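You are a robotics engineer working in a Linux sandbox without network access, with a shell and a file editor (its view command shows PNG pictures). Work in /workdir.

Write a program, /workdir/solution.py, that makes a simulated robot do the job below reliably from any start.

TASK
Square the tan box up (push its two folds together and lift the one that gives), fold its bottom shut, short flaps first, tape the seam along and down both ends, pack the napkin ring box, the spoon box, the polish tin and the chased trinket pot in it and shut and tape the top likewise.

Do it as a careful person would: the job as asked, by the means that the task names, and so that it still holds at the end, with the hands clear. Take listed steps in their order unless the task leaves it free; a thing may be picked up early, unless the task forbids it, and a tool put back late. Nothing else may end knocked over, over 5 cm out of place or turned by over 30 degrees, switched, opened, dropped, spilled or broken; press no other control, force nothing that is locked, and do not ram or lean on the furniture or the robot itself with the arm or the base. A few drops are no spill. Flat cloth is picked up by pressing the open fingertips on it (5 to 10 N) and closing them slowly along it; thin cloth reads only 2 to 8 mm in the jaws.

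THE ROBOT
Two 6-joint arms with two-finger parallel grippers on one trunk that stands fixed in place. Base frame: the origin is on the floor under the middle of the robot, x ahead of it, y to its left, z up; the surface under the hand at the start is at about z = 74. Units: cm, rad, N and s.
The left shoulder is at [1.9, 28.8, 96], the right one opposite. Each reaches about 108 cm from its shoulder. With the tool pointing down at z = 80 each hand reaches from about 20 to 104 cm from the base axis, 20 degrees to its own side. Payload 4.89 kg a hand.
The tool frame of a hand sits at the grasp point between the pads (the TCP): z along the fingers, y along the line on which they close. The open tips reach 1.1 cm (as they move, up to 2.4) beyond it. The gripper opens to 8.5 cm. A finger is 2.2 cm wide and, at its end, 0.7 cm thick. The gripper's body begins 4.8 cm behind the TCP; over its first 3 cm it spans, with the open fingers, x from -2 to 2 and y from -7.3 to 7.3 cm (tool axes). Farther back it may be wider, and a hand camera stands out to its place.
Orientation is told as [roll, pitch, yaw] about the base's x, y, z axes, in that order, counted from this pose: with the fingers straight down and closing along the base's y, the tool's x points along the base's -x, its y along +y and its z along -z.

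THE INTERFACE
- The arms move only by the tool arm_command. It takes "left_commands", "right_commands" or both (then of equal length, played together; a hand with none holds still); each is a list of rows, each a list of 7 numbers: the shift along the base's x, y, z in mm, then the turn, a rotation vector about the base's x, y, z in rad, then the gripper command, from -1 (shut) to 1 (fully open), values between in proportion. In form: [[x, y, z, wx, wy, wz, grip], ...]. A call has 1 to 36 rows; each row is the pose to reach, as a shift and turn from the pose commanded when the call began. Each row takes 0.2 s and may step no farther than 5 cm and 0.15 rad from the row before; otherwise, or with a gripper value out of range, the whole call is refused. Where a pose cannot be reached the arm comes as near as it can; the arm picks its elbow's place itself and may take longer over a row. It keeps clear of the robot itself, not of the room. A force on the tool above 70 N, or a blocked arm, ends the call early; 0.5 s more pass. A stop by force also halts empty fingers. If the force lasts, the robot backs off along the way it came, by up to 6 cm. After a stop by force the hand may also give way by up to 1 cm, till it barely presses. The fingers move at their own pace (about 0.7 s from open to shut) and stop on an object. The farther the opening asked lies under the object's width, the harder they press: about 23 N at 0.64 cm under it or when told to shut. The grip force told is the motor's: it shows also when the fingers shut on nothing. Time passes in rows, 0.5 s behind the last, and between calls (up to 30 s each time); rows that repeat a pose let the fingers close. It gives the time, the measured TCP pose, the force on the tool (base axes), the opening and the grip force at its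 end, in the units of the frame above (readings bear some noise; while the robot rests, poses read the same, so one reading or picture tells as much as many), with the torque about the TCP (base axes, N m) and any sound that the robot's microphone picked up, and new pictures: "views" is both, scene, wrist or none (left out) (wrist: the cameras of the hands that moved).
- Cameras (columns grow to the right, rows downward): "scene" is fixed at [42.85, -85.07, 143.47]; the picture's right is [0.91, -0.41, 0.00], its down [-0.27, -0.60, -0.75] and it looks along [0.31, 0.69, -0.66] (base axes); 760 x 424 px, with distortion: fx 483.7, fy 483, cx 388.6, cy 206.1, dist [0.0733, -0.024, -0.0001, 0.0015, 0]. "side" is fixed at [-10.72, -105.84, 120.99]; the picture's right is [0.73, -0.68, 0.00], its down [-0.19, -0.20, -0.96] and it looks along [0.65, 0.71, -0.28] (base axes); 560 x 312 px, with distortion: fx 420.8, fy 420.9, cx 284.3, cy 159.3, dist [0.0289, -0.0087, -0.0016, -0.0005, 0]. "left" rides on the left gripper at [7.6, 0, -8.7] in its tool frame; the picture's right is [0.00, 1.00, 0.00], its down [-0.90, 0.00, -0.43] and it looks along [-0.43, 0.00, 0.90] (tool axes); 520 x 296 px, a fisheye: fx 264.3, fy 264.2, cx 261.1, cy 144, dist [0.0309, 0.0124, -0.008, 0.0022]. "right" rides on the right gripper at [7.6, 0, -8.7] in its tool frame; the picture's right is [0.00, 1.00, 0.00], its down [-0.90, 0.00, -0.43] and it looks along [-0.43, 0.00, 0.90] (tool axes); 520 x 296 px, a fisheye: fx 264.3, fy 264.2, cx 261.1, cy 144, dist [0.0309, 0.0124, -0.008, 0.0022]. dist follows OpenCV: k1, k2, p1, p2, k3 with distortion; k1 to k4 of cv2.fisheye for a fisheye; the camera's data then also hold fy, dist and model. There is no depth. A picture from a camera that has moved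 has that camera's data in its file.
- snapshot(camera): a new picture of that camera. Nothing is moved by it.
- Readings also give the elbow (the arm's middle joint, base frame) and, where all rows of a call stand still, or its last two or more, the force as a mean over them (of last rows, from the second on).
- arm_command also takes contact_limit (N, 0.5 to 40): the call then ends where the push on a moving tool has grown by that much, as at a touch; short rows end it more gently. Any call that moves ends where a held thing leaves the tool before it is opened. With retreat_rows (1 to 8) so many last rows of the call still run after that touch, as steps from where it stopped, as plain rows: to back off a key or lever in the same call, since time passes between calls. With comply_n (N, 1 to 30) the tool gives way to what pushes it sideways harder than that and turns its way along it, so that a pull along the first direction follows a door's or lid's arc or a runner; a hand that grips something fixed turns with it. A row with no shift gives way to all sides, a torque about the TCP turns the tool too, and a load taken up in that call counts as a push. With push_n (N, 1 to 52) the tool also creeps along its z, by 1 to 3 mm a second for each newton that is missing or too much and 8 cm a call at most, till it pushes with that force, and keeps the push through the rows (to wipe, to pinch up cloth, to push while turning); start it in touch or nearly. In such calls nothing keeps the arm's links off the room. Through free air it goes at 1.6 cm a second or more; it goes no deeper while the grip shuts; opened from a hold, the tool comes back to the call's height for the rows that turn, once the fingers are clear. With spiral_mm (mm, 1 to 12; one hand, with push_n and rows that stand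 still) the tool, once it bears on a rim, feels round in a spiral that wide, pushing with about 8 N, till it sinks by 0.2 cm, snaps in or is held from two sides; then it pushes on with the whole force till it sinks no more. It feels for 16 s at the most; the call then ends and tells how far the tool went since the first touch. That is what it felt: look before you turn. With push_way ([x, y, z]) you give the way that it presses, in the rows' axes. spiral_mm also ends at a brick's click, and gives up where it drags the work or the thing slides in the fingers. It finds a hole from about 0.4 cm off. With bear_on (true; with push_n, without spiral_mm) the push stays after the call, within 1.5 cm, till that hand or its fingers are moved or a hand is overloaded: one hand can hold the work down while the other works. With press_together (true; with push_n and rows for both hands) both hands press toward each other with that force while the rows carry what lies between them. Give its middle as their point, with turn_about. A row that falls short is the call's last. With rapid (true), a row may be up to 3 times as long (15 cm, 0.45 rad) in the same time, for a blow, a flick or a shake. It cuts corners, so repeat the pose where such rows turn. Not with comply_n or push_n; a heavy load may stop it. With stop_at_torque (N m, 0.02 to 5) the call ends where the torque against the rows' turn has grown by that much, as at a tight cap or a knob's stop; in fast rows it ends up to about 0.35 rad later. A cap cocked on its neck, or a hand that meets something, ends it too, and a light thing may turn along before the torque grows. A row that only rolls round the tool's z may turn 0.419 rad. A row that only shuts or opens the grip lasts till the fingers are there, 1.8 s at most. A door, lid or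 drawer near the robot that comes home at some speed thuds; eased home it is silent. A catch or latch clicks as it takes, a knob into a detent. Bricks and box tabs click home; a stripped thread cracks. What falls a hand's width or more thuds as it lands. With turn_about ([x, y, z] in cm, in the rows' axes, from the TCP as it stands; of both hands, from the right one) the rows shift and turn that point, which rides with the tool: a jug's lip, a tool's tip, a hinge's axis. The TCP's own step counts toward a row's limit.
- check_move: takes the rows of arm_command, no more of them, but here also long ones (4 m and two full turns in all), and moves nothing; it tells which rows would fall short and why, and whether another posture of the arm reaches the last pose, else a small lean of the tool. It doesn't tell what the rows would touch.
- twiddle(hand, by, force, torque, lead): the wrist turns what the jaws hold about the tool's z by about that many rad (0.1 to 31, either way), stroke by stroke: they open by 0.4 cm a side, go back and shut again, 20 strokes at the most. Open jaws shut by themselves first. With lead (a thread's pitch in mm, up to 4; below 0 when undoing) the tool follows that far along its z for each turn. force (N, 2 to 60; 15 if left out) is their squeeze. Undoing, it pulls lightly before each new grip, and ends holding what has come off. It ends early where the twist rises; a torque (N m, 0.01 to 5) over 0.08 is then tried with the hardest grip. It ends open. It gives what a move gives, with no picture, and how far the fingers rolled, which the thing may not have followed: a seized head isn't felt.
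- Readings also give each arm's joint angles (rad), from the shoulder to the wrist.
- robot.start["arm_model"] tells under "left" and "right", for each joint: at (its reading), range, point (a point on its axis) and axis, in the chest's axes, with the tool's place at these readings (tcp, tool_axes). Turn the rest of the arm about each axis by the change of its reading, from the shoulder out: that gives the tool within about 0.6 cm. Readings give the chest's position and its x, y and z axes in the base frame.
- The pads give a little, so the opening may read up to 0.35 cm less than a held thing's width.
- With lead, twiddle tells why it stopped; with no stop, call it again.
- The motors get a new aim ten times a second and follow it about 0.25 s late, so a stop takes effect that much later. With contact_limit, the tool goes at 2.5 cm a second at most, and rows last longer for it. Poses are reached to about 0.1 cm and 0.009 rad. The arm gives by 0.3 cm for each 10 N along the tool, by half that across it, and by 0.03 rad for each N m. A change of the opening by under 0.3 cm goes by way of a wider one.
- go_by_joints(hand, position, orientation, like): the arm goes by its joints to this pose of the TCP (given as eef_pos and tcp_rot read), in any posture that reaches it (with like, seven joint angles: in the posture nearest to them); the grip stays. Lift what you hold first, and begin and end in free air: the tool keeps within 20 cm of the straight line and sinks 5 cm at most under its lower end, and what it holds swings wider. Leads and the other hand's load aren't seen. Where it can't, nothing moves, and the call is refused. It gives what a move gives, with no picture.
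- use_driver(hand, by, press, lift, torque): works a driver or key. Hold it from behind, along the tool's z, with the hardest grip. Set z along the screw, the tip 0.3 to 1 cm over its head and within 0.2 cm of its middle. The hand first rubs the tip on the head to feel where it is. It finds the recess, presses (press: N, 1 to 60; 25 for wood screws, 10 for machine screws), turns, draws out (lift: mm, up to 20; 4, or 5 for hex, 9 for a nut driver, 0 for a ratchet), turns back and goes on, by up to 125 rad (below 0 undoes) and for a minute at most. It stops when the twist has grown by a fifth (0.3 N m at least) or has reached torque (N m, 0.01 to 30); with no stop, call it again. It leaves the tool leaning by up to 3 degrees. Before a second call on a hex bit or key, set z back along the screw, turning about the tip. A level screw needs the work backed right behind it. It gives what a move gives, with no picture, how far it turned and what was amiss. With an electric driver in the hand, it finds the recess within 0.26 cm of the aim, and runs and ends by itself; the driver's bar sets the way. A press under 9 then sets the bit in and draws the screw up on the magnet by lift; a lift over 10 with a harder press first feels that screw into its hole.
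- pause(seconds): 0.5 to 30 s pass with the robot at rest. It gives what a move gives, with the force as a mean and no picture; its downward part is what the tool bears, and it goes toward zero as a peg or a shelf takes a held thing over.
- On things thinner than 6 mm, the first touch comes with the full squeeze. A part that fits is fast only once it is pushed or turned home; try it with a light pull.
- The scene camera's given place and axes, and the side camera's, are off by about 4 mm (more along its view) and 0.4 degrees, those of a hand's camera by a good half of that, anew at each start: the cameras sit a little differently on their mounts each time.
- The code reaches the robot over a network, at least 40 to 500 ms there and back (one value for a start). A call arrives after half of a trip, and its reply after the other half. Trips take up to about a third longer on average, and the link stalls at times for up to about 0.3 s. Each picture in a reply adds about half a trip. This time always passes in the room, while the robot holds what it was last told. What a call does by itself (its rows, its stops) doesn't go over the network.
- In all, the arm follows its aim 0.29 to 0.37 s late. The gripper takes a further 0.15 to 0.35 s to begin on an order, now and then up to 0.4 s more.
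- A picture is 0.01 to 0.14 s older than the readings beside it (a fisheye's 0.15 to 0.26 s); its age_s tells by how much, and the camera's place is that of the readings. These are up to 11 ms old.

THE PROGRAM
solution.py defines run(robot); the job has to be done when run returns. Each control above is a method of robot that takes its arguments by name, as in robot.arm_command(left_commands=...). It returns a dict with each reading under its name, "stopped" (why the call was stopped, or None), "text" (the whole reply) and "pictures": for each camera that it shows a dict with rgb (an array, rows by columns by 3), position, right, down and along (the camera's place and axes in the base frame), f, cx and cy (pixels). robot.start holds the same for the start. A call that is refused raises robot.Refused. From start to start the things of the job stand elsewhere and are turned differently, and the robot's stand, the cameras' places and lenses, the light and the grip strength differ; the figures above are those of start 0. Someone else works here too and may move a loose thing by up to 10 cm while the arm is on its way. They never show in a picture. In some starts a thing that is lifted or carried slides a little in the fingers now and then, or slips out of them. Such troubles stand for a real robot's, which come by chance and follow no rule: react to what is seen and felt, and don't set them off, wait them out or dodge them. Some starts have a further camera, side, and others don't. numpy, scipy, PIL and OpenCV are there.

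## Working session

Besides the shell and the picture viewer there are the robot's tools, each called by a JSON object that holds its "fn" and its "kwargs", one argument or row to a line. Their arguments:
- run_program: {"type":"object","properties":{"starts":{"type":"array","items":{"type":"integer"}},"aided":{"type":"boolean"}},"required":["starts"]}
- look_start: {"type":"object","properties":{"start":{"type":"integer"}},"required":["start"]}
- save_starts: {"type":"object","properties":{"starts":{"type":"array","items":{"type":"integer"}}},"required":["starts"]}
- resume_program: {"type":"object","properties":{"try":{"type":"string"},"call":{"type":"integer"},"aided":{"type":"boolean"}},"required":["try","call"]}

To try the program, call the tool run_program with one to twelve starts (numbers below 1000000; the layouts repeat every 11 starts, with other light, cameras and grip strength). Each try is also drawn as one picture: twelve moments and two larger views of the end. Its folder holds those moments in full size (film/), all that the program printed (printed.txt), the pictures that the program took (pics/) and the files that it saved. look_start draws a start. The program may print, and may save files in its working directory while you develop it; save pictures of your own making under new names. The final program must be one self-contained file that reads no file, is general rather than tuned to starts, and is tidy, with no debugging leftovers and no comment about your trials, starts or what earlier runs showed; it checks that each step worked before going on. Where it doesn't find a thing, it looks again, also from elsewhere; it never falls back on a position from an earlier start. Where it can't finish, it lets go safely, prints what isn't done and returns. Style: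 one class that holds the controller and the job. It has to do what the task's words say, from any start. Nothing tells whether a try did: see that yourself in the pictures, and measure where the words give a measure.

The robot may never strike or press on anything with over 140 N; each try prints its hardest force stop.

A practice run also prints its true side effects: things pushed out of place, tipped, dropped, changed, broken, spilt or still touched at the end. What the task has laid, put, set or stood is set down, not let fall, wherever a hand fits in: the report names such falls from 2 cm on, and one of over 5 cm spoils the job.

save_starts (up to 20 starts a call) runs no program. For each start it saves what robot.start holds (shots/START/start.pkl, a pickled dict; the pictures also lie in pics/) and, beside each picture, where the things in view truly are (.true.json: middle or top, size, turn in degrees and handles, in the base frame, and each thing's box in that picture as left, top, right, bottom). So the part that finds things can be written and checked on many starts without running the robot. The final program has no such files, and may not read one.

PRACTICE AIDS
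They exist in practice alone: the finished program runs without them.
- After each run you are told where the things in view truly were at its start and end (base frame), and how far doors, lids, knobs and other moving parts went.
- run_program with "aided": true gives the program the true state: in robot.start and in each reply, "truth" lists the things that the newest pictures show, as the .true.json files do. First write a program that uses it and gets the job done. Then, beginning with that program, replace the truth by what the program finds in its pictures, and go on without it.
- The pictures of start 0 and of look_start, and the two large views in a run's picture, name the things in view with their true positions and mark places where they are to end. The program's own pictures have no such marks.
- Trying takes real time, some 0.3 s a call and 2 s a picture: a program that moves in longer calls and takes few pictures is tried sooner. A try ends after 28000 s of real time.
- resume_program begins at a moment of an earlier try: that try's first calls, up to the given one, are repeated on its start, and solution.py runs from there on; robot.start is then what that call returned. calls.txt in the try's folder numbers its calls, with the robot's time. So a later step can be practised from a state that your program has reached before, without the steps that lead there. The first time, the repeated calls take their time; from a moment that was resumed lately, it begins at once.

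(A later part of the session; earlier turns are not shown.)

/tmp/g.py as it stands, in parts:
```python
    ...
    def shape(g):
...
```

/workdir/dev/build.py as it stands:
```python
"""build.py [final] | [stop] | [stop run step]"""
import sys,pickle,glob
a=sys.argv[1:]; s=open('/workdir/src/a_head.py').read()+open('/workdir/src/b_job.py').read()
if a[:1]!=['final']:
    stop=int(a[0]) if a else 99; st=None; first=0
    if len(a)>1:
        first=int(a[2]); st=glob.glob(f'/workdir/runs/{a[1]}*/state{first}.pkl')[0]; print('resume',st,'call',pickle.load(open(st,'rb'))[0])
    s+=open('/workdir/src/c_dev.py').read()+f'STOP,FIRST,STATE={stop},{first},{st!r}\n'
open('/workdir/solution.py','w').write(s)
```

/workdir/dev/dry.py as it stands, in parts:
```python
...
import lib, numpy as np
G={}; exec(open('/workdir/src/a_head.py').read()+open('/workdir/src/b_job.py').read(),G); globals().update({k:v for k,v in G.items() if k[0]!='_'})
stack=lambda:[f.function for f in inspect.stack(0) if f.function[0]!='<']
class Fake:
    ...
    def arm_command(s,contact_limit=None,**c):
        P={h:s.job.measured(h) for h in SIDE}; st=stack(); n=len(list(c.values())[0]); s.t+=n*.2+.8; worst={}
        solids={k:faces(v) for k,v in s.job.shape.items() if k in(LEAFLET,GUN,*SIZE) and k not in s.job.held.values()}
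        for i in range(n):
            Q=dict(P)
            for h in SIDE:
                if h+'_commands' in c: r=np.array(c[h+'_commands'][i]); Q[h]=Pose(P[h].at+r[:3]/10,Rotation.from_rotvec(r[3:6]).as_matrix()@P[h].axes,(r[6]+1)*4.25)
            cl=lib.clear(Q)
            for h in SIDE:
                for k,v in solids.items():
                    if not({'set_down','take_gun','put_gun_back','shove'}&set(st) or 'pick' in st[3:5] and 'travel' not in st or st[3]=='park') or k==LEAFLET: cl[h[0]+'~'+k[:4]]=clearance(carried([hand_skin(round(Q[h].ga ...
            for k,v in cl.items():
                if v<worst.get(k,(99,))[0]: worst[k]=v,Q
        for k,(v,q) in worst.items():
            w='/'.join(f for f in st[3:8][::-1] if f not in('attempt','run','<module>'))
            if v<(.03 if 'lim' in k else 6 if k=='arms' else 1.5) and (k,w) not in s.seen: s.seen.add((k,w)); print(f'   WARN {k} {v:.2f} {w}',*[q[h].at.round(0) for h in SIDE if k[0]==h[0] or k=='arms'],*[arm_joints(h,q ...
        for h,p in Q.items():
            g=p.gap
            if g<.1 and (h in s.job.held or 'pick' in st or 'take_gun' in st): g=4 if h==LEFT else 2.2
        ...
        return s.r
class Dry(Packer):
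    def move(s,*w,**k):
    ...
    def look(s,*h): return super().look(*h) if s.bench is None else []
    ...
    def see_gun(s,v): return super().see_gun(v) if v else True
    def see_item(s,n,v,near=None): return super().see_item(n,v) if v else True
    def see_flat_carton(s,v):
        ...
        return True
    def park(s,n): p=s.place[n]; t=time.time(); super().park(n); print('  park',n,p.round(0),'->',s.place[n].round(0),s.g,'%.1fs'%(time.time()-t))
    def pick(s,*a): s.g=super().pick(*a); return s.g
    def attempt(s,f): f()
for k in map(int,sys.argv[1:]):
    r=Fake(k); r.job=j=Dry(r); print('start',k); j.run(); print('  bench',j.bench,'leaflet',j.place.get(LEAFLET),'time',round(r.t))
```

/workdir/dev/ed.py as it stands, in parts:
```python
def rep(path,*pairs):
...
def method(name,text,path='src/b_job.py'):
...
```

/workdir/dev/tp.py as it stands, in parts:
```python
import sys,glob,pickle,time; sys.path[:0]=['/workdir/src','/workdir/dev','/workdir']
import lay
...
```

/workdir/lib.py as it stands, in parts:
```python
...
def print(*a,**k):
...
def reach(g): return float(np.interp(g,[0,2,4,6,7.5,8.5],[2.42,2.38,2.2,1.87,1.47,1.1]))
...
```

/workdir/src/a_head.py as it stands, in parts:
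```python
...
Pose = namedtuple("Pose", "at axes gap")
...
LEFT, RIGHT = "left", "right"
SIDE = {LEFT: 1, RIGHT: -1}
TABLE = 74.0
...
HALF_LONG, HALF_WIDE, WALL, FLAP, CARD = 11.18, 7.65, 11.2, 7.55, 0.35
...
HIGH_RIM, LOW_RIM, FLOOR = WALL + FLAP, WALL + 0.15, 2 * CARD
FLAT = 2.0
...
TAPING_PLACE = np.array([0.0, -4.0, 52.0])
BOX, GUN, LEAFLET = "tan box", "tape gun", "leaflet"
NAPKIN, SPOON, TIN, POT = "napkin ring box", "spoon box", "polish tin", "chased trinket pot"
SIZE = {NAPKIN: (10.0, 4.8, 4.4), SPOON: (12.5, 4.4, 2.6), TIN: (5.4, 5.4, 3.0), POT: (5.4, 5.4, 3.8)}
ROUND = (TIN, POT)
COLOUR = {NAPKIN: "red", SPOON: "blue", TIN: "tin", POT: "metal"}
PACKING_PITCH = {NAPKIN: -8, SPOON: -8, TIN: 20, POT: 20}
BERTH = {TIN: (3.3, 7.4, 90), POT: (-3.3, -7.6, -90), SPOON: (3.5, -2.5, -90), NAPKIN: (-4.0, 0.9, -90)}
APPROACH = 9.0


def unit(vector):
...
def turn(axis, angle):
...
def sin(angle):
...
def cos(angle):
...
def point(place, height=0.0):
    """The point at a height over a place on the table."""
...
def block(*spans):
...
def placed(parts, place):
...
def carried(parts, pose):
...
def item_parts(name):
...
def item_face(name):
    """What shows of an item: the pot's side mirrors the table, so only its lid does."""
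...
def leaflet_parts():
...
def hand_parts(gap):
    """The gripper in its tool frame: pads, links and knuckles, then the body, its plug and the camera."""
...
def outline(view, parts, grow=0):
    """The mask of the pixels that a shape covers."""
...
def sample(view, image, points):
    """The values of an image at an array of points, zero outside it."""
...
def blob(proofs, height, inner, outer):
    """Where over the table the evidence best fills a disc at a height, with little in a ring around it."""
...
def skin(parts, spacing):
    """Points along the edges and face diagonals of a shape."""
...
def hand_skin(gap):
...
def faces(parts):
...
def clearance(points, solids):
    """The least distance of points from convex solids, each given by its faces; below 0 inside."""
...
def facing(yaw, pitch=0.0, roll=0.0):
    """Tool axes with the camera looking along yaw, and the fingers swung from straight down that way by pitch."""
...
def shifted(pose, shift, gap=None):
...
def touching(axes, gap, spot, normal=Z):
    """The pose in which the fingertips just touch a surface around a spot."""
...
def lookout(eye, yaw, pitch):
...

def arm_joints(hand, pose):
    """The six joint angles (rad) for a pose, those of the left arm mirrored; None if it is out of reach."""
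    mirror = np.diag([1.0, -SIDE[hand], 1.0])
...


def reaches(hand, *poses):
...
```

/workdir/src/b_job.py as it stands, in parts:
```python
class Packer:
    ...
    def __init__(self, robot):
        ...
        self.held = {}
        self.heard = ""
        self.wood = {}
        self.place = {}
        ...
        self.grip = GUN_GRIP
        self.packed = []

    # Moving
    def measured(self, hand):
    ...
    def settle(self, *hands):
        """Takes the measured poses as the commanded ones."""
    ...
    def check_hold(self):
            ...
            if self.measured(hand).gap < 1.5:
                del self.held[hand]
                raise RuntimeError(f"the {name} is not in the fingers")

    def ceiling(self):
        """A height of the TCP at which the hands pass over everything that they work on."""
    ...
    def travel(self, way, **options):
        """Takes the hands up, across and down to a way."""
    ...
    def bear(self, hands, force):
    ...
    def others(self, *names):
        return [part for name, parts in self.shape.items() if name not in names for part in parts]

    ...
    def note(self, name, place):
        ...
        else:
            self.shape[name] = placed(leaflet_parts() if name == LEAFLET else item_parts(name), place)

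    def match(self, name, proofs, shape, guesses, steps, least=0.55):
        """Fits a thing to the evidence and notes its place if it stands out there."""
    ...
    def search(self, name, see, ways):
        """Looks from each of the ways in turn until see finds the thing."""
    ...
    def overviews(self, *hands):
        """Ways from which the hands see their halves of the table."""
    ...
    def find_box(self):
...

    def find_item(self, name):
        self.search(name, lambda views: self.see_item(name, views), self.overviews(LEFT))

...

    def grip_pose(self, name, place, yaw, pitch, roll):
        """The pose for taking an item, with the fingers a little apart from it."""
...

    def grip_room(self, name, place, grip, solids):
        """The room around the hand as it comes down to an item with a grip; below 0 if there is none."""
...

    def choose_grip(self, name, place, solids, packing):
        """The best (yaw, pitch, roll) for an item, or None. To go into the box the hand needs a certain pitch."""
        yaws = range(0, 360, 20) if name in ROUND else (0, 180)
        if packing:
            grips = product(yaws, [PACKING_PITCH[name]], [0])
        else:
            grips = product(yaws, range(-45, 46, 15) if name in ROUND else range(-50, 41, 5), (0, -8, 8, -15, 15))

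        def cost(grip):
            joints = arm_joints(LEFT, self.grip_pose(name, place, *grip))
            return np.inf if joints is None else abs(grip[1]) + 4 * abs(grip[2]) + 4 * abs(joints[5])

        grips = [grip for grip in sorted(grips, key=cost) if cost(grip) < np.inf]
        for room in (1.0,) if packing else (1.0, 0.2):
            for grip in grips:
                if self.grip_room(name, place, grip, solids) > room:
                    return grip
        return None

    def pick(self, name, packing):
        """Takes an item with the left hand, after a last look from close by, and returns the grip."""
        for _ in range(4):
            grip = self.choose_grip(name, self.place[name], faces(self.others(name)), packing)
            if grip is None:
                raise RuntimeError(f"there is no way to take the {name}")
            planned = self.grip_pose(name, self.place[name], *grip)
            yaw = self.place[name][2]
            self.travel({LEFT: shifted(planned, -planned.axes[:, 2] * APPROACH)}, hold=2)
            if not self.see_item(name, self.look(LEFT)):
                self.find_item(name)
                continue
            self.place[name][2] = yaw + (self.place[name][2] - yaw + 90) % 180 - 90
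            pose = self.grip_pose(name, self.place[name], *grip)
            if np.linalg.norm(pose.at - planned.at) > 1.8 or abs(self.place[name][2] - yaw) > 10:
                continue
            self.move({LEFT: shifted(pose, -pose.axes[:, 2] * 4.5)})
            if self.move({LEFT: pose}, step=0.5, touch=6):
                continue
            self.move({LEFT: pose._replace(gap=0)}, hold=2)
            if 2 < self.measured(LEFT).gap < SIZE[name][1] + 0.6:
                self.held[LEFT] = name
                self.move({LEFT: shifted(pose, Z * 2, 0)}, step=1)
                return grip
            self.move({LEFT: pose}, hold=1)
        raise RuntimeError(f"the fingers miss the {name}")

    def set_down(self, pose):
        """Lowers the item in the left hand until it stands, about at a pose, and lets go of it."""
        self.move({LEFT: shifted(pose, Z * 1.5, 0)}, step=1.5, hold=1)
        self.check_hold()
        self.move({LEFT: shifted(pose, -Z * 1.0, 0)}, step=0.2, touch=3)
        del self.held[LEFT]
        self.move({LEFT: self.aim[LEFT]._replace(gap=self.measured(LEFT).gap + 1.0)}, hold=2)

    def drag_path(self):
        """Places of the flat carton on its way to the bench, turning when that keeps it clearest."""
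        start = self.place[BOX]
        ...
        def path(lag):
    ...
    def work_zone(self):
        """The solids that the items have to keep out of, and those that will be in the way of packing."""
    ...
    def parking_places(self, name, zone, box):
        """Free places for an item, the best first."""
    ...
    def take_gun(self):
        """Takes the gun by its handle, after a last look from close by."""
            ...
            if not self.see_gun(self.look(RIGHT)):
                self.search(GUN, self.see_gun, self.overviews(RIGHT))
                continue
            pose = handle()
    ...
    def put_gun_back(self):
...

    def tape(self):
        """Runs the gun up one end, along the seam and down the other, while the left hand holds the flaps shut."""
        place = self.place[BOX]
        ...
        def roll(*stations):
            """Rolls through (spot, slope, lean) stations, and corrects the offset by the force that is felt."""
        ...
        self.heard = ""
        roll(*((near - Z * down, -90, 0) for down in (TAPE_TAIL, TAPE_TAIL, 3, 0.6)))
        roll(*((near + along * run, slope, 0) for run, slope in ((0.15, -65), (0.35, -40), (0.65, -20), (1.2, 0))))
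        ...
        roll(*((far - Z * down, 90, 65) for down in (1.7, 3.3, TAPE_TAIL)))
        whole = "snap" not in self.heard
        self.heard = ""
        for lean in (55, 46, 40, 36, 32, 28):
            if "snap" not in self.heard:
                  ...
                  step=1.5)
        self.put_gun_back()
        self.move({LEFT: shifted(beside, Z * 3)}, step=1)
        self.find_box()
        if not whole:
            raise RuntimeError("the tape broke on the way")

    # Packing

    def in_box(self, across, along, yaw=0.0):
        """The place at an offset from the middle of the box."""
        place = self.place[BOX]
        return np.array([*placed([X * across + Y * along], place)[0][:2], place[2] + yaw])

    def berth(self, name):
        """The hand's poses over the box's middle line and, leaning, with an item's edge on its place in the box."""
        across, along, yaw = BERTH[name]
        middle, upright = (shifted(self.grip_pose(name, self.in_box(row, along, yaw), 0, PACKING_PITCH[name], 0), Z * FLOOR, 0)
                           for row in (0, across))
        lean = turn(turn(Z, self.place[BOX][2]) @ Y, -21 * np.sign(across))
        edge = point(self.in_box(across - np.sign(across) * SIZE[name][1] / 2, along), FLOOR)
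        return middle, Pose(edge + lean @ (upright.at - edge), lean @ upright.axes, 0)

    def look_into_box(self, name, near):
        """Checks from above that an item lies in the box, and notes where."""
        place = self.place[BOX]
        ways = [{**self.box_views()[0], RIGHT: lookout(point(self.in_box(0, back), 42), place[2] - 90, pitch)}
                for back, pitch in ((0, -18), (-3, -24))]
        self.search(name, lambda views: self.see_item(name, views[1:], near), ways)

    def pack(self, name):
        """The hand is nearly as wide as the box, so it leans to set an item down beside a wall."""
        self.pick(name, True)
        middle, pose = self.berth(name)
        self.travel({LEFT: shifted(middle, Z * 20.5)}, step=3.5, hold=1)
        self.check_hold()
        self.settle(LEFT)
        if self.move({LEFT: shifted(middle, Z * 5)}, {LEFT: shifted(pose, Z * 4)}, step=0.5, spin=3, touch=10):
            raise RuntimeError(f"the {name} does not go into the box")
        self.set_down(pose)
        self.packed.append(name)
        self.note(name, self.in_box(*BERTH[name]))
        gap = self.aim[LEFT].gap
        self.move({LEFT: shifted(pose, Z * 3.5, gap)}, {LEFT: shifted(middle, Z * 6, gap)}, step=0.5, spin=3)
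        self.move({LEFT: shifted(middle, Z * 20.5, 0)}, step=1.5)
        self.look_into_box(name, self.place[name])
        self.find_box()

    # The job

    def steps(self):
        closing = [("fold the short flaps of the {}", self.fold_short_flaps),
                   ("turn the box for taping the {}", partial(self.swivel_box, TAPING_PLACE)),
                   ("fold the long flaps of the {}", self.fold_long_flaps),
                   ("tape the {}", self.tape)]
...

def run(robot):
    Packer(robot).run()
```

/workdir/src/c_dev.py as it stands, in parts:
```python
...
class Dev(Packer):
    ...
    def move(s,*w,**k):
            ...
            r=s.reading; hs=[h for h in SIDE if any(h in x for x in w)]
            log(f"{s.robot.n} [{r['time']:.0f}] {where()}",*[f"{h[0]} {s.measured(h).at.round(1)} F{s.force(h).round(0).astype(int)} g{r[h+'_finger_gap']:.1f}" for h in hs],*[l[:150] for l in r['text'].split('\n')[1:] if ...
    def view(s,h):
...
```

```bash
cd /workdir && cp -r src /tmp/src_037 && cat > /tmp/e.py <<'EOF'
import sys; sys.path[:0]=['/workdir/dev']
from ed import *
rep(A,"""BERTH = {TIN: (3.3, 7.4, 90), POT: (-3.3, -7.6, -90), SPOON: (3.5, -2.5, -90), NAPKIN: (-4.0, 0.9, -90)}
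APPROACH = 9.0
""","""APPROACH, PLUNGE = 9.0, 20.5

# Each item's place in the box (across, along, yaw), in the order that leaves room for the hand.
BERTH = {TIN: (2.6, 7.4, 90), POT: (-3.4, -7.6, -90), SPOON: (3.0, -2.5, -90), NAPKIN: (-4.1, 0.9, 90)}
""",
'''def arm_joints(hand, pose):''','''def forearm_end(hand, pose):
    """Points on the underside of the wrist link that juts out sideways to the forearm."""
    pan, lift, elbow, nod = arm_joints(hand, pose)[:4]
    out, sideways, _ = turn(Z, -SIDE[hand] * np.degrees(pan)).T
    link = np.cos(lift + elbow - nod) * out - np.sin(lift + elbow - nod) * Z
    middle = pose.at - 24.2 * pose.axes[:, 2] - 10 * link
    return middle + block((-2, 2), (-3, 4, 11, 18), (-6,)) @ [out, sideways * SIDE[hand], Z]


def arm_joints(hand, pose):''')
rep(B,"""        self.packed = []
""","""        self.item_grip = None
        self.packed = []
        self.lost = set()
        self.troubles = 0
""",
"""                del self.held[hand]
                raise RuntimeError(f"the {name} is not in the fingers")""","""                self.lost.add(self.held.pop(hand))
                raise RuntimeError(f"the {name} slipped out of the fingers")""",
"""        else:
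            self.shape[name] = placed(leaflet_parts() if name == LEAFLET else item_parts(name), place)
""","""        else:
            self.shape[name] = self.standing(leaflet_parts() if name == LEAFLET else item_parts(name), place)

    def inside(self, place):
        \"\"\"Whether a place is in the box as it stands top up.\"\"\"
        if self.rim != LOW_RIM:
            return False
        across, along, _ = (point(place) - point(self.place[BOX])) @ turn(Z, self.place[BOX][2])
        return abs(across) < HALF_WIDE and abs(along) < HALF_LONG

    def standing(self, parts, place):
        return [part + Z * FLOOR * self.inside(place) for part in placed(parts, place)]
""")
method('see_item','''
    def see_item(self, name, views, in_box=False):
        """Finds an item on the table or in the box."""
        colour = "gleam" if name == POT and in_box else COLOUR[name]
        proofs = self.proofs(views, colour, name, *([] if colour == "metal" else [BOX]))
        if in_box:
            room = placed([block((-7.3, 7.3), (-10.9, 10.9), (FLOOR, 6))], self.place[BOX])
            proofs = [(view, proof * outline(view, room)) for view, proof in proofs]
        length, _, height = SIZE[name]
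        spot = blob(proofs, 0.75 * height, length / 2 - 0.4, length / 2 + 1.5)
        guesses = [[*spot, yaw] for yaw in ([0] if name in ROUND else [0, 45, 90, 135])]
        return self.match(name, proofs, partial(self.standing, item_face(name)), guesses,
                          [1, 1, 0 if name in ROUND else 12], 0.4 if in_box else 0.55)
''')
method('find_item','''
    def look_into_box(self, name):
        """Whether the left hand sees an item in the box from above."""
        self.travel({LEFT: lookout(point(self.place[BOX], 40), self.place[BOX][2] - 90, -16)}, hold=2)
        views = self.look(LEFT)
        for other in self.packed:
            self.see_item(other, views, True)
        return self.see_item(name, views, True)

    def find_item(self, name):
        if self.rim != LOW_RIM or not self.look_into_box(name):
            ways = self.overviews(LEFT) + [{LEFT: lookout((86, 28, 112), -90, 0)}] + self.overviews(RIGHT)
            self.search(name, partial(self.see_item, name), ways)
''')
method('grip_pose','''
    def grip_pose(self, name, place, yaw, pitch, roll, shift=0.0):
        """The pose for taking an item, shifted along it, with the fingers a little apart from it."""
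        _, width, height = SIZE[name]
        axes = facing(place[2] + yaw, pitch, roll)
        base = self.standing([X * shift], place)[0]
        foot = max(height - 2.3, 0.7) if name != POT else 0.8
        pose = touching(axes, width, base + Z * foot)
        contact = base + Z * (foot + min(height, 3.2 if name == POT else height)) / 2
        pad = pose.at + axes[:, 2] * (contact - pose.at)[2] / axes[2, 2]
        return shifted(pose, contact - pad, width + (1.3 if self.inside(place) else 2))

    def way_out(self, place, pose):
        """The shift that takes the hand away from an item: back along the fingers, or up out of the box."""
        return Z * PLUNGE if self.inside(place) else -pose.axes[:, 2] * APPROACH

    def obstacles(self, name):
        """The solids around an item; for one in the box, its walls and open flaps are taken as thick."""
        if not self.inside(self.place[name]):
            return faces(self.others(name))
        walls = [block((HALF_WIDE, 30), (-30, 30), (0, LOW_RIM + FLAP)), block((-30, 30), (HALF_LONG, 30), (0, LOW_RIM + FLAP))]
        return faces(self.others(name, BOX) + placed(walls + [wall * (-1, -1, 1) for wall in walls], self.place[BOX]))
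''')
method('grip_room','''
    def hand_room(self, place, pose, solids):
        """The room around the left hand as it comes to a pose at an item's place; below 0 if there is none."""
        poses = [shifted(pose, self.way_out(place, pose) * part) for part in (0, 0.4, 1)]
        if not reaches(LEFT, *poses, shifted(pose, Z * 3)):
            return -1.0
        points = np.vstack([carried([hand_skin(round(pose.gap, 1))], each)[0] for each in poses] + [forearm_end(LEFT, pose)])
        return min(clearance(points, solids), 4 * (points[:, 2].min() - TABLE))
''')
method('choose_grip','''
    def choose_grip(self, name, place, solids, packing):
        """The best (yaw, pitch, roll, shift) for an item, or None. To go into the box the hand needs a certain pitch."""
        yaws = range(0, 360, 15) if name in ROUND else (0, 180)
        if packing:
            grips, rooms = product(yaws, [PACKING_PITCH[name]], [0], [0]), [1.0]
        elif self.inside(place):
            shifts = [0] if name in ROUND else (0, -2, 2, -3.5, 3.5)
            grips, rooms = product(yaws, range(-24, 33, 8), range(-20, 21, 4), shifts), [0.6, 0.1]
        else:
            pitches = range(-45, 46, 15) if name in ROUND else range(-50, 41, 5)
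            grips, rooms = product(yaws, pitches, (0, -8, 8, -15, 15), [0]), [1.0, 0.2]

        def cost(grip):
            joints = arm_joints(LEFT, self.grip_pose(name, place, *grip))
            return np.inf if joints is None else np.abs([*grip[1:], joints[5]]) @ (1, 4, 5, 4)

        room = lru_cache(None)(lambda grip: self.hand_room(place, self.grip_pose(name, place, *grip), solids))
        grips = sorted(grips, key=cost)
        return next((grip for least in rooms for grip in grips if room(grip) > least), None)

    def slide(self, name):
        """Slides an item that cannot be gripped toward free room, under the shut fingertips."""
        place, solids = self.place[name], self.obstacles(name)
        length, width, height = SIZE[name]
        if self.inside(place):
            goal, steps = self.place[BOX][:2], (2, 3.5, 5)
            leans = product(self.place[BOX][2] + np.array([-90, 90]), (0, -15, 15, 30), range(-24, 25, 8))
        else:
            goal, steps = np.array([78, 26]), (4, 8)
            leans = product(range(-180, 180, 30), (0, -20, 20, -40, 40, -55), [0])
        shifts = [turn(Z, yaw) @ X * step for yaw in range(0, 360, 30) for step in steps]
        rim = skin(item_parts(name), 2.0)
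        for shift, lean in product(sorted(shifts, key=lambda each: np.linalg.norm((place + each)[:2] - goal)),
                                   sorted(leans, key=lambda each: np.hypot(*each[1:]))):
            spot = self.standing([Z * height], place)[0] - unit(shift) * width / 6
            start = touching(facing(*lean), 0, spot)
            end = shifted(start, shift)
            if (clearance(self.standing([rim], place + shift)[0], solids) > 0.3
                    and min(self.hand_room(place, pose, solids) for pose in (start, end)) > 0.1):
                break
        else:
            raise RuntimeError(f"there is no way to take the {name}")
        self.travel({LEFT: shifted(start, self.way_out(place, start))}, hold=1)
        self.move({LEFT: shifted(start, Z)}, {LEFT: shifted(start, -Z * 0.8)}, step=0.4, touch=4)
        self.bear([LEFT], 6)
        self.move({LEFT: shifted(self.aim[LEFT], shift)}, step=0.4, touch=15)
        self.move({LEFT: shifted(self.aim[LEFT], Z * 1.5)}, {LEFT: shifted(end, self.way_out(place, end))}, step=1.5)
        self.note(name, place + shift)
        self.see_item(name, self.look(LEFT), self.inside(place))
''')
method('pick','''
    def pick(self, name, packing):
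        """Takes an item with the left hand, after a last look from close by. False if it lies badly for packing."""
        for _ in range(7):
            place = self.place[name]
            grip = self.choose_grip(name, place, self.obstacles(name), packing)
            if packing and (grip is None or self.inside(place)):
                return False
            if grip is None:
                self.slide(name)
                continue
            planned = self.grip_pose(name, place, *grip)
            away = self.way_out(place, planned)
            self.travel({LEFT: shifted(planned, away)}, hold=2)
            if not self.see_item(name, self.look(LEFT), self.inside(place)):
                self.find_item(name)
                continue
            self.place[name][2] = place[2] + (self.place[name][2] - place[2] + 90) % 180 - 90
            pose = self.grip_pose(name, self.place[name], *grip)
            if np.linalg.norm(pose.at - planned.at) > 1.8 or abs(self.place[name][2] - place[2]) > 10:
                continue
            if self.inside(place):
                pose = planned
            else:
                self.move({LEFT: shifted(pose, away * 0.6)})
            if self.move({LEFT: pose}, step=0.5, touch=6):
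                pose = shifted(self.aim[LEFT], Z * 0.3)
            if pose.at[2] < planned.at[2] + (4 if self.inside(place) else 1):
                self.move({LEFT: pose._replace(gap=0)}, hold=2)
                if 2 < self.measured(LEFT).gap < SIZE[name][1] + 0.6:
                    self.held[LEFT], self.item_grip = name, grip
                    self.move({LEFT: shifted(pose, Z * 2, 0)}, step=1)
                    return True
                self.move({LEFT: pose}, hold=1)
            self.move({LEFT: shifted(planned, away)}, step=2)
        raise RuntimeError(f"the fingers miss the {name}")
''')
method('set_down','''
    def set_down(self, pose):
        """Lowers the item in the left hand until it stands, about at a pose, and lets go of it."""
        self.check_hold()
        self.move({LEFT: shifted(pose, -Z * 1.0, 0)}, step=0.25, touch=3)
        del self.held[LEFT]
        self.move({LEFT: self.aim[LEFT]._replace(gap=self.measured(LEFT).gap + 1.0)}, hold=2)
''')
method('park','''
    def put_aside(self):
        """Sets the item in the left hand down where it is out of the way and within easy reach."""
        name = self.held[LEFT]
        solids = faces(self.others(name))
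        places = (place for place in self.parking_places(name, *self.work_zone())
                  if self.hand_room(place, self.grip_pose(name, place, *self.item_grip), solids) > 0.8)
        place = next(places, self.place[name])
        pose = self.grip_pose(name, place, *self.item_grip)
        self.travel({LEFT: shifted(pose, Z * 3, 0)}, step=2.5, hold=1)
        self.set_down(pose)
        self.note(name, place)
        self.move({LEFT: shifted(self.aim[LEFT], self.way_out(place, pose))}, step=2.5)

    def park(self, name):
        self.pick(name, False)
        self.put_aside()
''')
s=open('/workdir/'+B).read()
i=s.index('    def berth(self'); k=s.index('def run(robot)')
s=s[:i]+'''    def berth(self, name):
        """The hand's poses over the box's middle line and, leaning, with an item's edge on its place in the box."""
        across, along, yaw = BERTH[name]
        middle, upright = (self.grip_pose(name, self.in_box(row, along, yaw), 0, PACKING_PITCH[name], 0)._replace(gap=0)
                           for row in (0, across))
        lean = turn(turn(Z, self.place[BOX][2]) @ Y, -15 if across > 0 else 21)
        edge = point(self.in_box(across - np.sign(across) * SIZE[name][1] / 2, along), FLOOR)
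        return middle, Pose(edge + lean @ (upright.at - edge), lean @ upright.axes, 0)

    def pack(self, name):
        """The hand is nearly as wide as the box, so it leans to set an item down beside a wall."""
        for _ in range(3):
            if self.pick(name, True):
                break
            self.park(name)
        else:
            raise RuntimeError(f"there is no room to take the {name}")
        middle, pose = self.berth(name)
        self.travel({LEFT: shifted(middle, Z * PLUNGE)}, step=3.5, hold=1)
        self.check_hold()
        self.settle(LEFT)
        if self.move({LEFT: shifted(middle, Z * 5)}, {LEFT: shifted(pose, Z * 3.5)}, step=0.5, spin=3, touch=10):
            raise RuntimeError(f"the {name} does not go into the box")
        self.set_down(pose)
        self.note(name, self.in_box(*BERTH[name]))
        gap = self.aim[LEFT].gap
        self.move({LEFT: shifted(self.aim[LEFT], Z * 3.5)}, {LEFT: shifted(middle, Z * 7, gap)}, step=0.5, spin=3)
        self.move({LEFT: shifted(middle, Z * PLUNGE, 0)}, step=1.5)
        self.find_item(name)
        if not self.inside(self.place[name]):
            raise RuntimeError(f"the {name} is not in the box")
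        self.packed.append(name)
        self.find_box()

    # The job

    def steps(self):
        closing = [("fold the short flaps of the {}", self.fold_short_flaps),
                   ("turn the box for taping the {}", partial(self.swivel_box, TAPING_PLACE)),
                   ("fold the long flaps of the {}", self.fold_long_flaps),
                   ("tape the {}", self.tape)]
        return [("find the things", self.survey),
                ("make room", self.clear_bench),
                ("draw the carton in", self.draw_carton_in),
                ("open the carton", self.open_carton),
                ("square the carton up", self.square_carton),
                ("stand it bottom up", self.stand_bottom_up),
                *((text.format("bottom"), step) for text, step in closing),
                ("turn the box back", partial(self.swivel_box, 0)),
                ("lay the box on its side", self.lay_on_side),
                ("stand it top up", self.stand_top_up),
                *((f"pack the {name}", partial(self.pack, name)) for name in BERTH),
                *((text.format("top"), step) for text, step in closing)]

    def back_off(self):
        """Takes the hands off the work, puts down what they hold and takes them up and out of the way."""
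        self.settle(*SIDE)
        self.check_hold()
        if RIGHT in self.held:
            self.put_gun_back()
        for hand in SIDE:
            pose = self.aim[hand]
            if pose.at[2] < self.ceiling():
                away = Z if self.inside(pose.at) else -pose.axes[:, 2]
                self.move({hand: shifted(pose, away * 4)}, step=1)
        if LEFT in self.held:
            self.put_aside()
        self.travel(self.overviews(LEFT, RIGHT)[0], step=2.5)

    def take_stock(self):
        """Finds the box again, and whatever has slipped out of the fingers."""
        if self.bench is None:
            return
        if self.rim or self.place[BOX][3] > FLAT:
            self.find_box()
        for name in sorted(self.lost):
            if name == GUN:
                self.find_gun()
            else:
                self.find_item(name)
            self.lost.remove(name)

    def attempt(self, step):
        for tries in range(5):
            try:
                if tries:
                    self.back_off()
                    self.take_stock()
                return step()
            except (RuntimeError, self.robot.Refused) as trouble:
                self.troubles += 1
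                if tries == 4 or self.troubles > 12:
                    raise
                print(f"Trying again, because {trouble}.")

    def give_up(self):
        """Lets go safely, as far as the arms can."""
        for _ in range(3):
            try:
                return self.back_off()
            except (RuntimeError, self.robot.Refused) as trouble:
                print(f"While letting go: {trouble}.")

    def run(self):
        steps = self.steps()
        while steps:
            try:
                self.attempt(steps[0][1])
            except (RuntimeError, self.robot.Refused) as trouble:
                self.give_up()
                print(f"Stopped, because {trouble}. Not done: {', '.join(text for text, _ in steps)}.")
                return
            steps.pop(0)
        print("The box is packed, and taped at the bottom and the top.")


'''+s[k:]
open('/workdir/'+B,'w').write(s)
rep(B,"""                self.search(GUN, self.see_gun, self.overviews(RIGHT))
""","""                self.find_gun()
""","""    def look_into_box(""","""    def find_gun(self):
        self.search(GUN, self.see_gun, self.overviews(RIGHT))

    def look_into_box(""",
"""        return [part for name, parts in self.shape.items() if name not in names for part in parts]""",
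"""        return [part for name, parts in self.shape.items() if name not in {*names, *self.lost} for part in parts]""",
"    def tape(self):\n","""    def return_gun(self):
        if RIGHT not in self.held:
            self.take_gun()
        self.put_gun_back()

    def lay_tape(self):
""",
"""        whole = "snap" not in self.heard
        self.heard = ""
""","""        self.heard = ""
""","""        self.heard = ""
        roll(*((near - Z""","""        roll(*((near - Z""",
"""        self.put_gun_back()
        self.move({LEFT: shifted(beside, Z * 3)}, step=1)
        self.find_box()
        if not whole:
            raise RuntimeError("the tape broke on the way")
""",'''        self.move({LEFT: shifted(beside, Z * 3)}, step=1)

    def check_tape(self):
        """Looks at the seam and at both ends of the box."""
        place = self.place[BOX]
        way = {LEFT: lookout(point(self.in_box(0, 30), 42), place[2] - 90, 16),
               RIGHT: lookout(point(self.in_box(-19, -27), 42), place[2] + 55, 18)}
        self.travel(way, hold=2)
        views = self.look(*way)
        tails = [block([0], [side * (HALF_LONG + CARD / 2)], self.rim - np.arange(0.5, 4, 0.5)) for side in (1, -1)]
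        seam = block([0], np.arange(-10, 11), [self.rim + CARD / 2])
        seen = [[sample(view, view.colours["orange"], line) for line in placed([seam, tail], place)]
                for view, tail in zip(views, tails)]
        if np.maximum(seen[0][0], seen[1][0]).mean() < 0.85 or min(tail.mean() for _, tail in seen) < 0.6:
            raise RuntimeError("the tape does not cover the seam and both ends")

    def tape(self):
        self.lay_tape()
        self.attempt(self.return_gun)
        self.find_box()
        self.check_tape()
''')
rep('dev/dry.py',"""print('  park',n,p.round(0),'->',s.place[n].round(0),s.g,""","""print('  park',n,p.round(0),'->',s.place[n].round(0),s.item_grip,""",
"    def pick(s,*a): s.g=super().pick(*a); return s.g\n","""    def slide(s,n): p=s.place[n]; t=time.time(); super().slide(n); print('  slide',n,p.round(0),'->',s.place[n].round(0),'%.1fs'%(time.time()-t))
    def check_tape(s):
        try: super().check_tape()
        except IndexError: pass
""","near=None","in_box=None","'shove'}","'slide'}","st[3]=='park'","st[3] in('put_aside','pack')")
EOF
python3 /tmp/e.py; time python3 dev/dry.py 0 1 2 3 4 5 6 7 8 9 10 2>&1 | grep -v "is packed"
```

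```text
start 0
  park chased trinket pot [86. 14.  0.] -> [86. 18.  0.] (345, 0, 0, 0) 0.3s
  park spoon box [86. -4. 63.] -> [82. 28. 33.] (0, 0, -8, 0) 0.2s
  park napkin ring box [66. -5. 69.] -> [64. 20. 69.] (180, 0, 0, 0) 0.2s
   WARN left reach -1.00 pack/find_item/look_into_box/travel [ 71. -10. 104.]
   WARN left reach -1.00 pack/find_box/search/travel [ 71. -10. 104.]
  bench [73. -7.  0.] leaflet [115.81 -19.95  -0.63] time 835
start 1
  park napkin ring box [100.  14.  73.] -> [92. 26. 73.] (0, 0, -15, 0) 0.2s
  park spoon box [88. 10. 90.] -> [80. 22. 90.] (180, 0, 0, 0) 0.3s
  park polish tin [73. 10.  0.] -> [70. 32.  0.] (345, 0, 0, 0) 0.3s
   WARN left reach -1.00 pack/find_item/look_into_box/travel [ 71.  -9. 104.]
   WARN left reach -1.00 pack/find_box/search/travel [ 71.  -9. 104.]
  bench [74. -7.  0.] leaflet [111.82 -16.31 -12.27] time 834
start 2
  park napkin ring box [ 97.  17. 166.] -> [ 92.  18. 136.] (180, 10, 0, 0) 0.2s
  park chased trinket pot [65. 13.  0.] -> [64. 18.  0.] (345, 0, 0, 0) 0.3s
  park spoon box [78. 10. 75.] -> [72. 28. 75.] (0, 0, 0, 0) 0.2s
   WARN left reach -1.00 pack/find_item/look_into_box/travel [ 71. -10. 104.]
   WARN left reach -1.00 pack/find_box/search/travel [ 71. -10. 104.]
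  bench [73. -7.  0.] leaflet [107.93 -14.19   7.04] time 834
start 3
  park spoon box [ 92.  17. -82.] -> [ 92.  28. -82.] (0, 0, 0, 0) 0.2s
  park polish tin [69. 10.  0.] -> [70. 30.  0.] (345, 0, 0, 0) 0.2s
   WARN left reach -1.00 pack/find_item/look_into_box/travel [ 71.  -9. 104.]
   WARN left reach -1.00 pack/find_box/search/travel [ 71.  -9. 104.]
  bench [74. -7.  0.] leaflet [118.85 -15.83   4.3 ] time 805
start 4
  park napkin ring box [ 78.  18. -90.] -> [ 80.  20. -90.] (0, 20, 0, 0) 0.3s
  park polish tin [65.  3.  0.] -> [90. 16.  0.] (345, 0, 0, 0) 0.3s
   WARN left reach -1.00 pack/find_item/look_into_box/travel [ 71. -10. 104.]
   WARN left reach -1.00 pack/find_box/search/travel [ 71. -10. 104.]
  bench [73. -7.  0.] leaflet [111.55 -14.95   4.51] time 809
start 5
  park chased trinket pot [71. 13.  0.] -> [70. 18.  0.] (345, 0, 0, 0) 0.3s
  park spoon box [79. 11. 90.] -> [80. 20. 90.] (180, 0, 0, 0) 0.3s
  park napkin ring box [ 94.   5. 107.] -> [ 92.  12. 107.] (180, 20, 0, 0) 0.2s
  park polish tin [61. -2.  0.] -> [64. 26.  0.] (330, 0, 0, 0) 0.3s
   WARN left reach -1.00 pack/find_item/look_into_box/travel [ 71. -10. 104.]
   WARN left reach -1.00 pack/find_box/search/travel [ 71. -10. 104.]
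  bench [73. -7.  0.] leaflet [115.24 -16.93   1.51] time 846
start 6
  park polish tin [72. 17.  0.] -> [74. 24.  0.] (345, 0, 0, 0) 0.4s
  park napkin ring box [101.  13. -41.] -> [ 92.  18. -41.] (0, 25, 0, 0) 0.2s
  park spoon box [ 82.  13. 100.] -> [ 82.  32. 100.] (180, 0, 0, 0) 0.3s
   WARN left reach -1.00 pack/find_item/look_into_box/travel [ 73.  -8. 104.]
  bench [73.  -2.6  0. ] leaflet [114.82 -18.39   6.73] time 824
start 7
  park polish tin [75. 17.  0.] -> [74. 18.  0.] (345, 0, 0, 0) 0.3s
   WARN left reach -1.00 pack/find_item/look_into_box/travel [ 71.  -8. 104.]
   WARN left reach -1.00 pack/find_box/search/travel [ 71.  -8. 104.]
  bench [73.   -5.39  0.  ] leaflet [113.73  -9.99  -0.26] time 785
start 8
  park spoon box [ 89.   6. 161.] -> [ 88.  16. 161.] (180, 0, 0, 0) 0.3s
  park polish tin [71.  4.  0.] -> [72. 18.  0.] (345, 0, 0, 0) 0.3s
Stopped, because there is no way to take the napkin ring box. Not done: make room, draw the carton in, open the carton, square the carton up, stand it bottom up, fold the short flaps of the bottom, turn the box for taping the bottom, fold the long flaps of the bottom, tape the bottom, turn the box back, lay the box on its side, stand it top up, pack the polish tin, pack the chased trinket pot, pack the spoon box, pack the napkin ring box, fold the short flaps of the top, turn the box for taping the top, fold the long flaps of the top, tape the top.
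  bench [74. -7.  0.] leaflet [108.05 -34.6   -0.05] time 48
start 9
  park napkin ring box [93.  5. 70.] -> [92. 18. 40.] (0, 0, -8, 0) 0.4s
  park chased trinket pot [72.  2.  0.] -> [68. 18.  0.] (285, 0, 0, 0) 0.4s
   WARN left reach -1.00 pack/find_item/look_into_box/travel [ 71.  -9. 104.]
   WARN left reach -1.00 pack/find_box/search/travel [ 71.  -9. 104.]
  bench [74. -7.  0.] leaflet [119.02 -20.52  -1.84] time 811
start 10
  park spoon box [ 79.  12. 178.] -> [ 74.  16. 178.] (180, 0, 0, 0) 0.2s
   WARN left reach -1.00 pack/find_item/look_into_box/travel [ 71.  -9. 104.]
   WARN left reach -1.00 pack/find_box/search/travel [ 71.  -9. 104.]
  bench [74. -7.  0.] leaflet [121.26 -16.9   -4.13] time 786
real	1m22.374s
user	1m26.663s
sys	0m0.476s
```

```bash
cd /workdir && cat > /tmp/t.py <<'EOF'
import sys; sys.path[:0]=['/workdir/dev']
from off import *
for pitch in (-70,-60,-50,-40,-30,30,40,50):
    for r in np.arange(115,90,-.5):
        spot=point((6+r*cos(-25),42+r*sin(-25)),4.4); ok=[]
        for yaw in range(-180,180,15):
            p=touching(facing(yaw,pitch),0,spot)
            if reaches(LEFT,p,shifted(p,Z*3),shifted(p,-p.axes[:,2]*9)): ok.append((yaw,round(np.vstack(carried(hand_parts(0),p)+[forearm_end(LEFT,p)])[:,2].min()-74,1)))
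        if ok: print(pitch,r,ok); break
EOF
python3 /tmp/t.py; sed -n 149,172p lib.py
```

```text
-70 107.0 [(135, np.float64(-0.6))]
-60 108.0 [(135, np.float64(4.4))]
-50 108.0 [(150, np.float64(4.4))]
-40 106.5 [(150, np.float64(4.4))]
-30 103.5 [(150, np.float64(4.4))]
30 103.5 [(-30, np.float64(4.4))]
40 106.5 [(-30, np.float64(4.4))]
50 108.0 [(-30, np.float64(4.4))]
def seg(a,b,r):
    n=max(2,int(np.linalg.norm(b-a)/max(r*.6,1))+1); return [(*(a+(b-a)*u),r) for u in np.linspace(0,1,n)]
def spheres(h,p,R,g):
    o=ik(h,p,R,full=True)
    if o is None: return None,None
    q,k=o; t=R[:,2]; l=unit(k['w3']-k['w2']); n=unit(k['w2']-k['w1'])
    S=seg(k['sh'],k['el1'],5.5)+seg(k['el1'],k['el'],6)+seg(k['el'],k['w1'],4.5)+seg(k['w1']-n*2,k['w2'],4.5)+seg(k['w2']-l*1.5,k['w3'],4.3)+seg(k['w3']-t*2,p-11*t,4)
    T=lambda *v:p+R@A(*v)
    G=[(*T(7.9,0,-9.6),2.0),(*T(-4,0,-10),2)]+seg(T(0,-g/4-3.2,-6.3),T(0,g/4+3.2,-6.3),2)
    return q,np.array(S+G)
LO=A(-2.967,-1.658,-1,.2,-1.152,.2,-3.054);HI=A(2.967,1.955,1,2.862,4.765,2.94,3.054)
def clear(st,edge=56):
    out={};S={}
    for h,(p,R,g) in st.items():
        q,S[h]=spheres(h,p,R,g)
        if q is None: return {h+' reach':-1}
        out[h[0]+'lim']=min((q-LO).min(),(HI-q).min())
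        s=S[h]; out[h[0]+'tab']=(np.hypot(np.maximum(edge-s[:,0],0),np.maximum(s[:,2]-74,0))-s[:,3]).min()
    if len(S)==2:
        a,b=S['left'],S['right']; out['arms']=(np.linalg.norm(a[:,None,:3]-b[None,:,:3],axis=2)-a[:,None,3]-b[None,:,3]).min()
    return out
class Fake:
    class Refused(Exception): pass
    def __init__(s,start): s.start=start
```

```bash
cd /workdir && cat > /tmp/e.py <<'EOF'
import sys; sys.path[:0]=['/workdir/dev']
from ed import *
rep(B,"lookout(point(self.place[BOX], 40), self.place[BOX][2] - 90, -16)","lookout(point(self.in_box(0, 7), 38), self.place[BOX][2] - 90, -7)",
"""            leans = product(range(-180, 180, 30), (0, -20, 20, -40, 40, -55), [0])
""","""            leans = product(range(-180, 180, 30), (0, -25, 25, -50, 50), [0])
""",
"""        for shift, lean in product(sorted(shifts, key=lambda each: np.linalg.norm((place + each)[:2] - goal)),
                                   sorted(leans, key=lambda each: np.hypot(*each[1:]))):
            spot = self.standing([Z * height], place)[0] - unit(shift) * width / 6
            start = touching(facing(*lean), 0, spot)
""","""        spots = self.standing([block(np.array([0, -0.45, 0.45]) * (length - width), [0], [height])], place)[0]
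        for shift, spot, lean in product(sorted(shifts, key=lambda each: np.linalg.norm((place + each)[:2] - goal)), spots,
                                         sorted(leans, key=lambda each: np.hypot(*each[1:]))):
            start = touching(facing(*lean), 0, spot - unit(shift) * width / 6)
""")
EOF
python3 /tmp/e.py; sed -i "s/j.place.get(LEAFLET),'time'/j.place.get(LEAFLET),j.place[NAPKIN],'time'/" dev/dry.py; time python3 dev/dry.py 8 1 2>&1 | cut -c1-200
```

```text
start 8
  park spoon box [ 89.   6. 161.] -> [ 88.  16. 161.] (180, 0, 0, 0) 0.3s
  park polish tin [71.  4.  0.] -> [72. 18.  0.] (345, 0, 0, 0) 0.3s
  slide napkin ring box [102.  -4.  21.] -> [98.  3. 21.] 0.1s
  park napkin ring box [102.  -4.  21.] -> [92. 26. 21.] (0, 35, 0, 0) 0.4s
  park spoon box [ 88.  16. 161.] -> [ 76.  28. 161.] (180, 0, 8, 0) 0.4s
  park chased trinket pot [86. -4.  0.] -> [82. 18.  0.] (345, 15, 0, 0) 0.5s
The box is packed, and taped at the bottom and the top.
  bench [74. -7.  0.] leaflet [108.05 -34.6   -0.05] [69.9 -6.1 90. ] time 891
start 1
  park napkin ring box [100.  14.  73.] -> [92. 26. 73.] (0, 0, -15, 0) 0.2s
  park spoon box [88. 10. 90.] -> [80. 22. 90.] (180, 0, 0, 0) 0.3s
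  park polish tin [73. 10.  0.] -> [70. 32.  0.] (345, 0, 0, 0) 0.3s
The box is packed, and taped at the bottom and the top.
  bench [74. -7.  0.] leaflet [111.82 -16.31 -12.27] [69.9 -6.1 90. ] time 832
real	0m17.376s
user	0m18.779s
sys	0m0.108s
```

```bash
cd /workdir && sed -i "s/'left joints','right joints'/'left joints','right joints','hardest press'/" src/c_dev.py && python3 dev/build.py && df -h /workdir | tail -1 && du -sh runs/037_start7
```

```text
/dev/vda        252G  2.1G   80G   3% /
22M	runs/037_start7
```

{"fn": "run_program", "kwargs": {
  "starts": [0,1,2,3,4,5,6,8,9,10],
  "aided": true
}}

```text
start 0: the simulator could not run this start; take another

start 1: the simulator could not run this start; take another

start 2: the simulator could not run this start; take another

start 3: the simulator could not run this start; take another

start 4: the simulator could not run this start; take another

start 5: the simulator could not run this start; take another

start 6: the simulator could not run this start; take another

start 8: the simulator could not run this start; take another

start 9: the program ran to its end; ended at 1029 s after 357 calls; force stops 0; side effects: none; picture: runs/039_start9/film.png
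truly, at the start (base frame, cm): tan box middle [81.5, -12.5, 74.2], turned -90.0 degrees; napkin ring box middle [92.8, 5.6, 76.2], turned -109.0 degrees; tan box inside top [76.5, -12.5, 81.8], turned -90.0 degrees; spoon box middle [73.9, 26.4, 75.3], turned 142.0 degrees; polish tin middle [85.1, 23.8, 75.5], turned 87.0 degrees; chased trinket pot middle [72.3, 2.1, 75.9], turned 171.0 degrees; tan box back bottom flap middle [72.1, -27.5, 75.1], turned to 0.0 degrees (shut 90.0, open 0.0); tan box front bottom flap middle [72.1, -12.5, 74.2], turned to 0.0 degrees (shut 90.0, open 0.0); tan box left bottom flap middle [72.5, -9.0, 74.8], turned to 0.0 degrees (shut 90.0, open 0.0); tan box right bottom flap middle [72.5, -31.0, 74.4], turned to -0.0 degrees (shut 90.0, open 0.0); tan box back wall middle [81.5, -27.5, 75.1], turned to 178.0 degrees (shut 90.0, open 0.0); tan box left wall middle [81.5, -9.0, 74.8], turned to 2.0 degrees (shut 90.0, open 0.0); tan box right wall middle [81.5, -31.0, 74.4], turned to 2.0 degrees (shut 90.0, open 0.0); tan box back top flap middle [90.9, -27.5, 75.1], turned to 0.0 degrees (shut 90.0, open 0.0); tan box front top flap middle [90.9, -12.5, 74.2], turned to 0.0 degrees (shut 90.0, open 0.0); tan box left top flap middle [90.5, -9.0, 74.8], turned to 0.0 degrees (shut 90.0, open 0.0)
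truly, at the end (base frame, cm): tan box middle [78.8, -5.0, 79.7], turned -38.0 degrees; napkin ring box middle [70.9, -13.6, 76.9], turned 143.0 degrees; tan box inside top [74.1, -11.1, 74.8], turned -38.0 degrees; spoon box middle [78.0, -10.4, 76.0], turned 139.0 degrees; polish tin middle [69.6, -5.0, 76.2], turned -132.0 degrees; chased trinket pot middle [78.4, -18.6, 76.6], turned 149.0 degrees; tan box left top flap middle [68.2, -6.5, 84.9], turned to 90.0 degrees (shut 90.0, open 0.0); tan box right top flap middle [79.9, -15.6, 84.9], turned to 90.0 degrees (shut 90.0, open 0.0); tan box left wall middle [65.2, -4.2, 79.7], turned to 90.1 degrees (shut 90.0, open 0.0); tan box back top flap middle [71.6, -14.1, 85.3], turned to 90.2 degrees (shut 90.0, open 0.0); tan box front top flap middle [76.4, -8.0, 85.3], turned to 90.3 degrees (shut 90.0, open 0.0); tan box right wall middle [82.9, -17.9, 79.7], turned to 90.1 degrees (shut 90.0, open 0.0); tan box back wall middle [69.3, -17.1, 79.7], turned to 89.9 degrees (shut 90.0, open 0.0); tan box left bottom flap middle [68.2, -6.5, 74.5], turned to 89.7 degrees (shut 90.0, open 0.0); blue tape gun middle [83.4, -53.9, 76.9], turned 9.0 degrees; tan box right bottom flap middle [79.9, -15.6, 74.5], turned to 89.7 degrees (shut 90.0, open 0.0)
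truly, parts that move: tan box back bottom flap turns from 90 (shut) to 0 (open) degrees: 0 at the start, 0 to 90.4 on the way, 90 at the end; tan box front bottom flap turns from 90 (shut) to 0 (open) degrees: 0 at the start, -0.1 to 90.4 on the way, 90 at the end; tan box left bottom flap turns from 90 (shut) to 0 (open) degrees: 0 at the start, 0 to 150.8 on the way, 89.7 at the end; tan box right bottom flap turns from 90 (shut) to 0 (open) degrees: -0 at the start, -0 to 150.7 on the way, 89.7 at the end; tan box back wall turns from 90 (shut) to 0 (open) degrees: 178 at the start, 45 to 178 on the way, 89.9 at the end; tan box left wall turns from 90 (shut) to 0 (open) degrees: 2 at the start, 2 to 135 on the way, 90.1 at the end; tan box right wall turns from 90 (shut) to 0 (open) degrees: 2 at the start, 2 to 135 on the way, 90.1 at the end; tan box back top flap turns from 90 (shut) to 0 (open) degrees: 0 at the start, 0 to 90.3 on the way, 90.2 at the end
The box is packed, and taped at the bottom and the top.

start 10: the simulator could not run this start; take another
```

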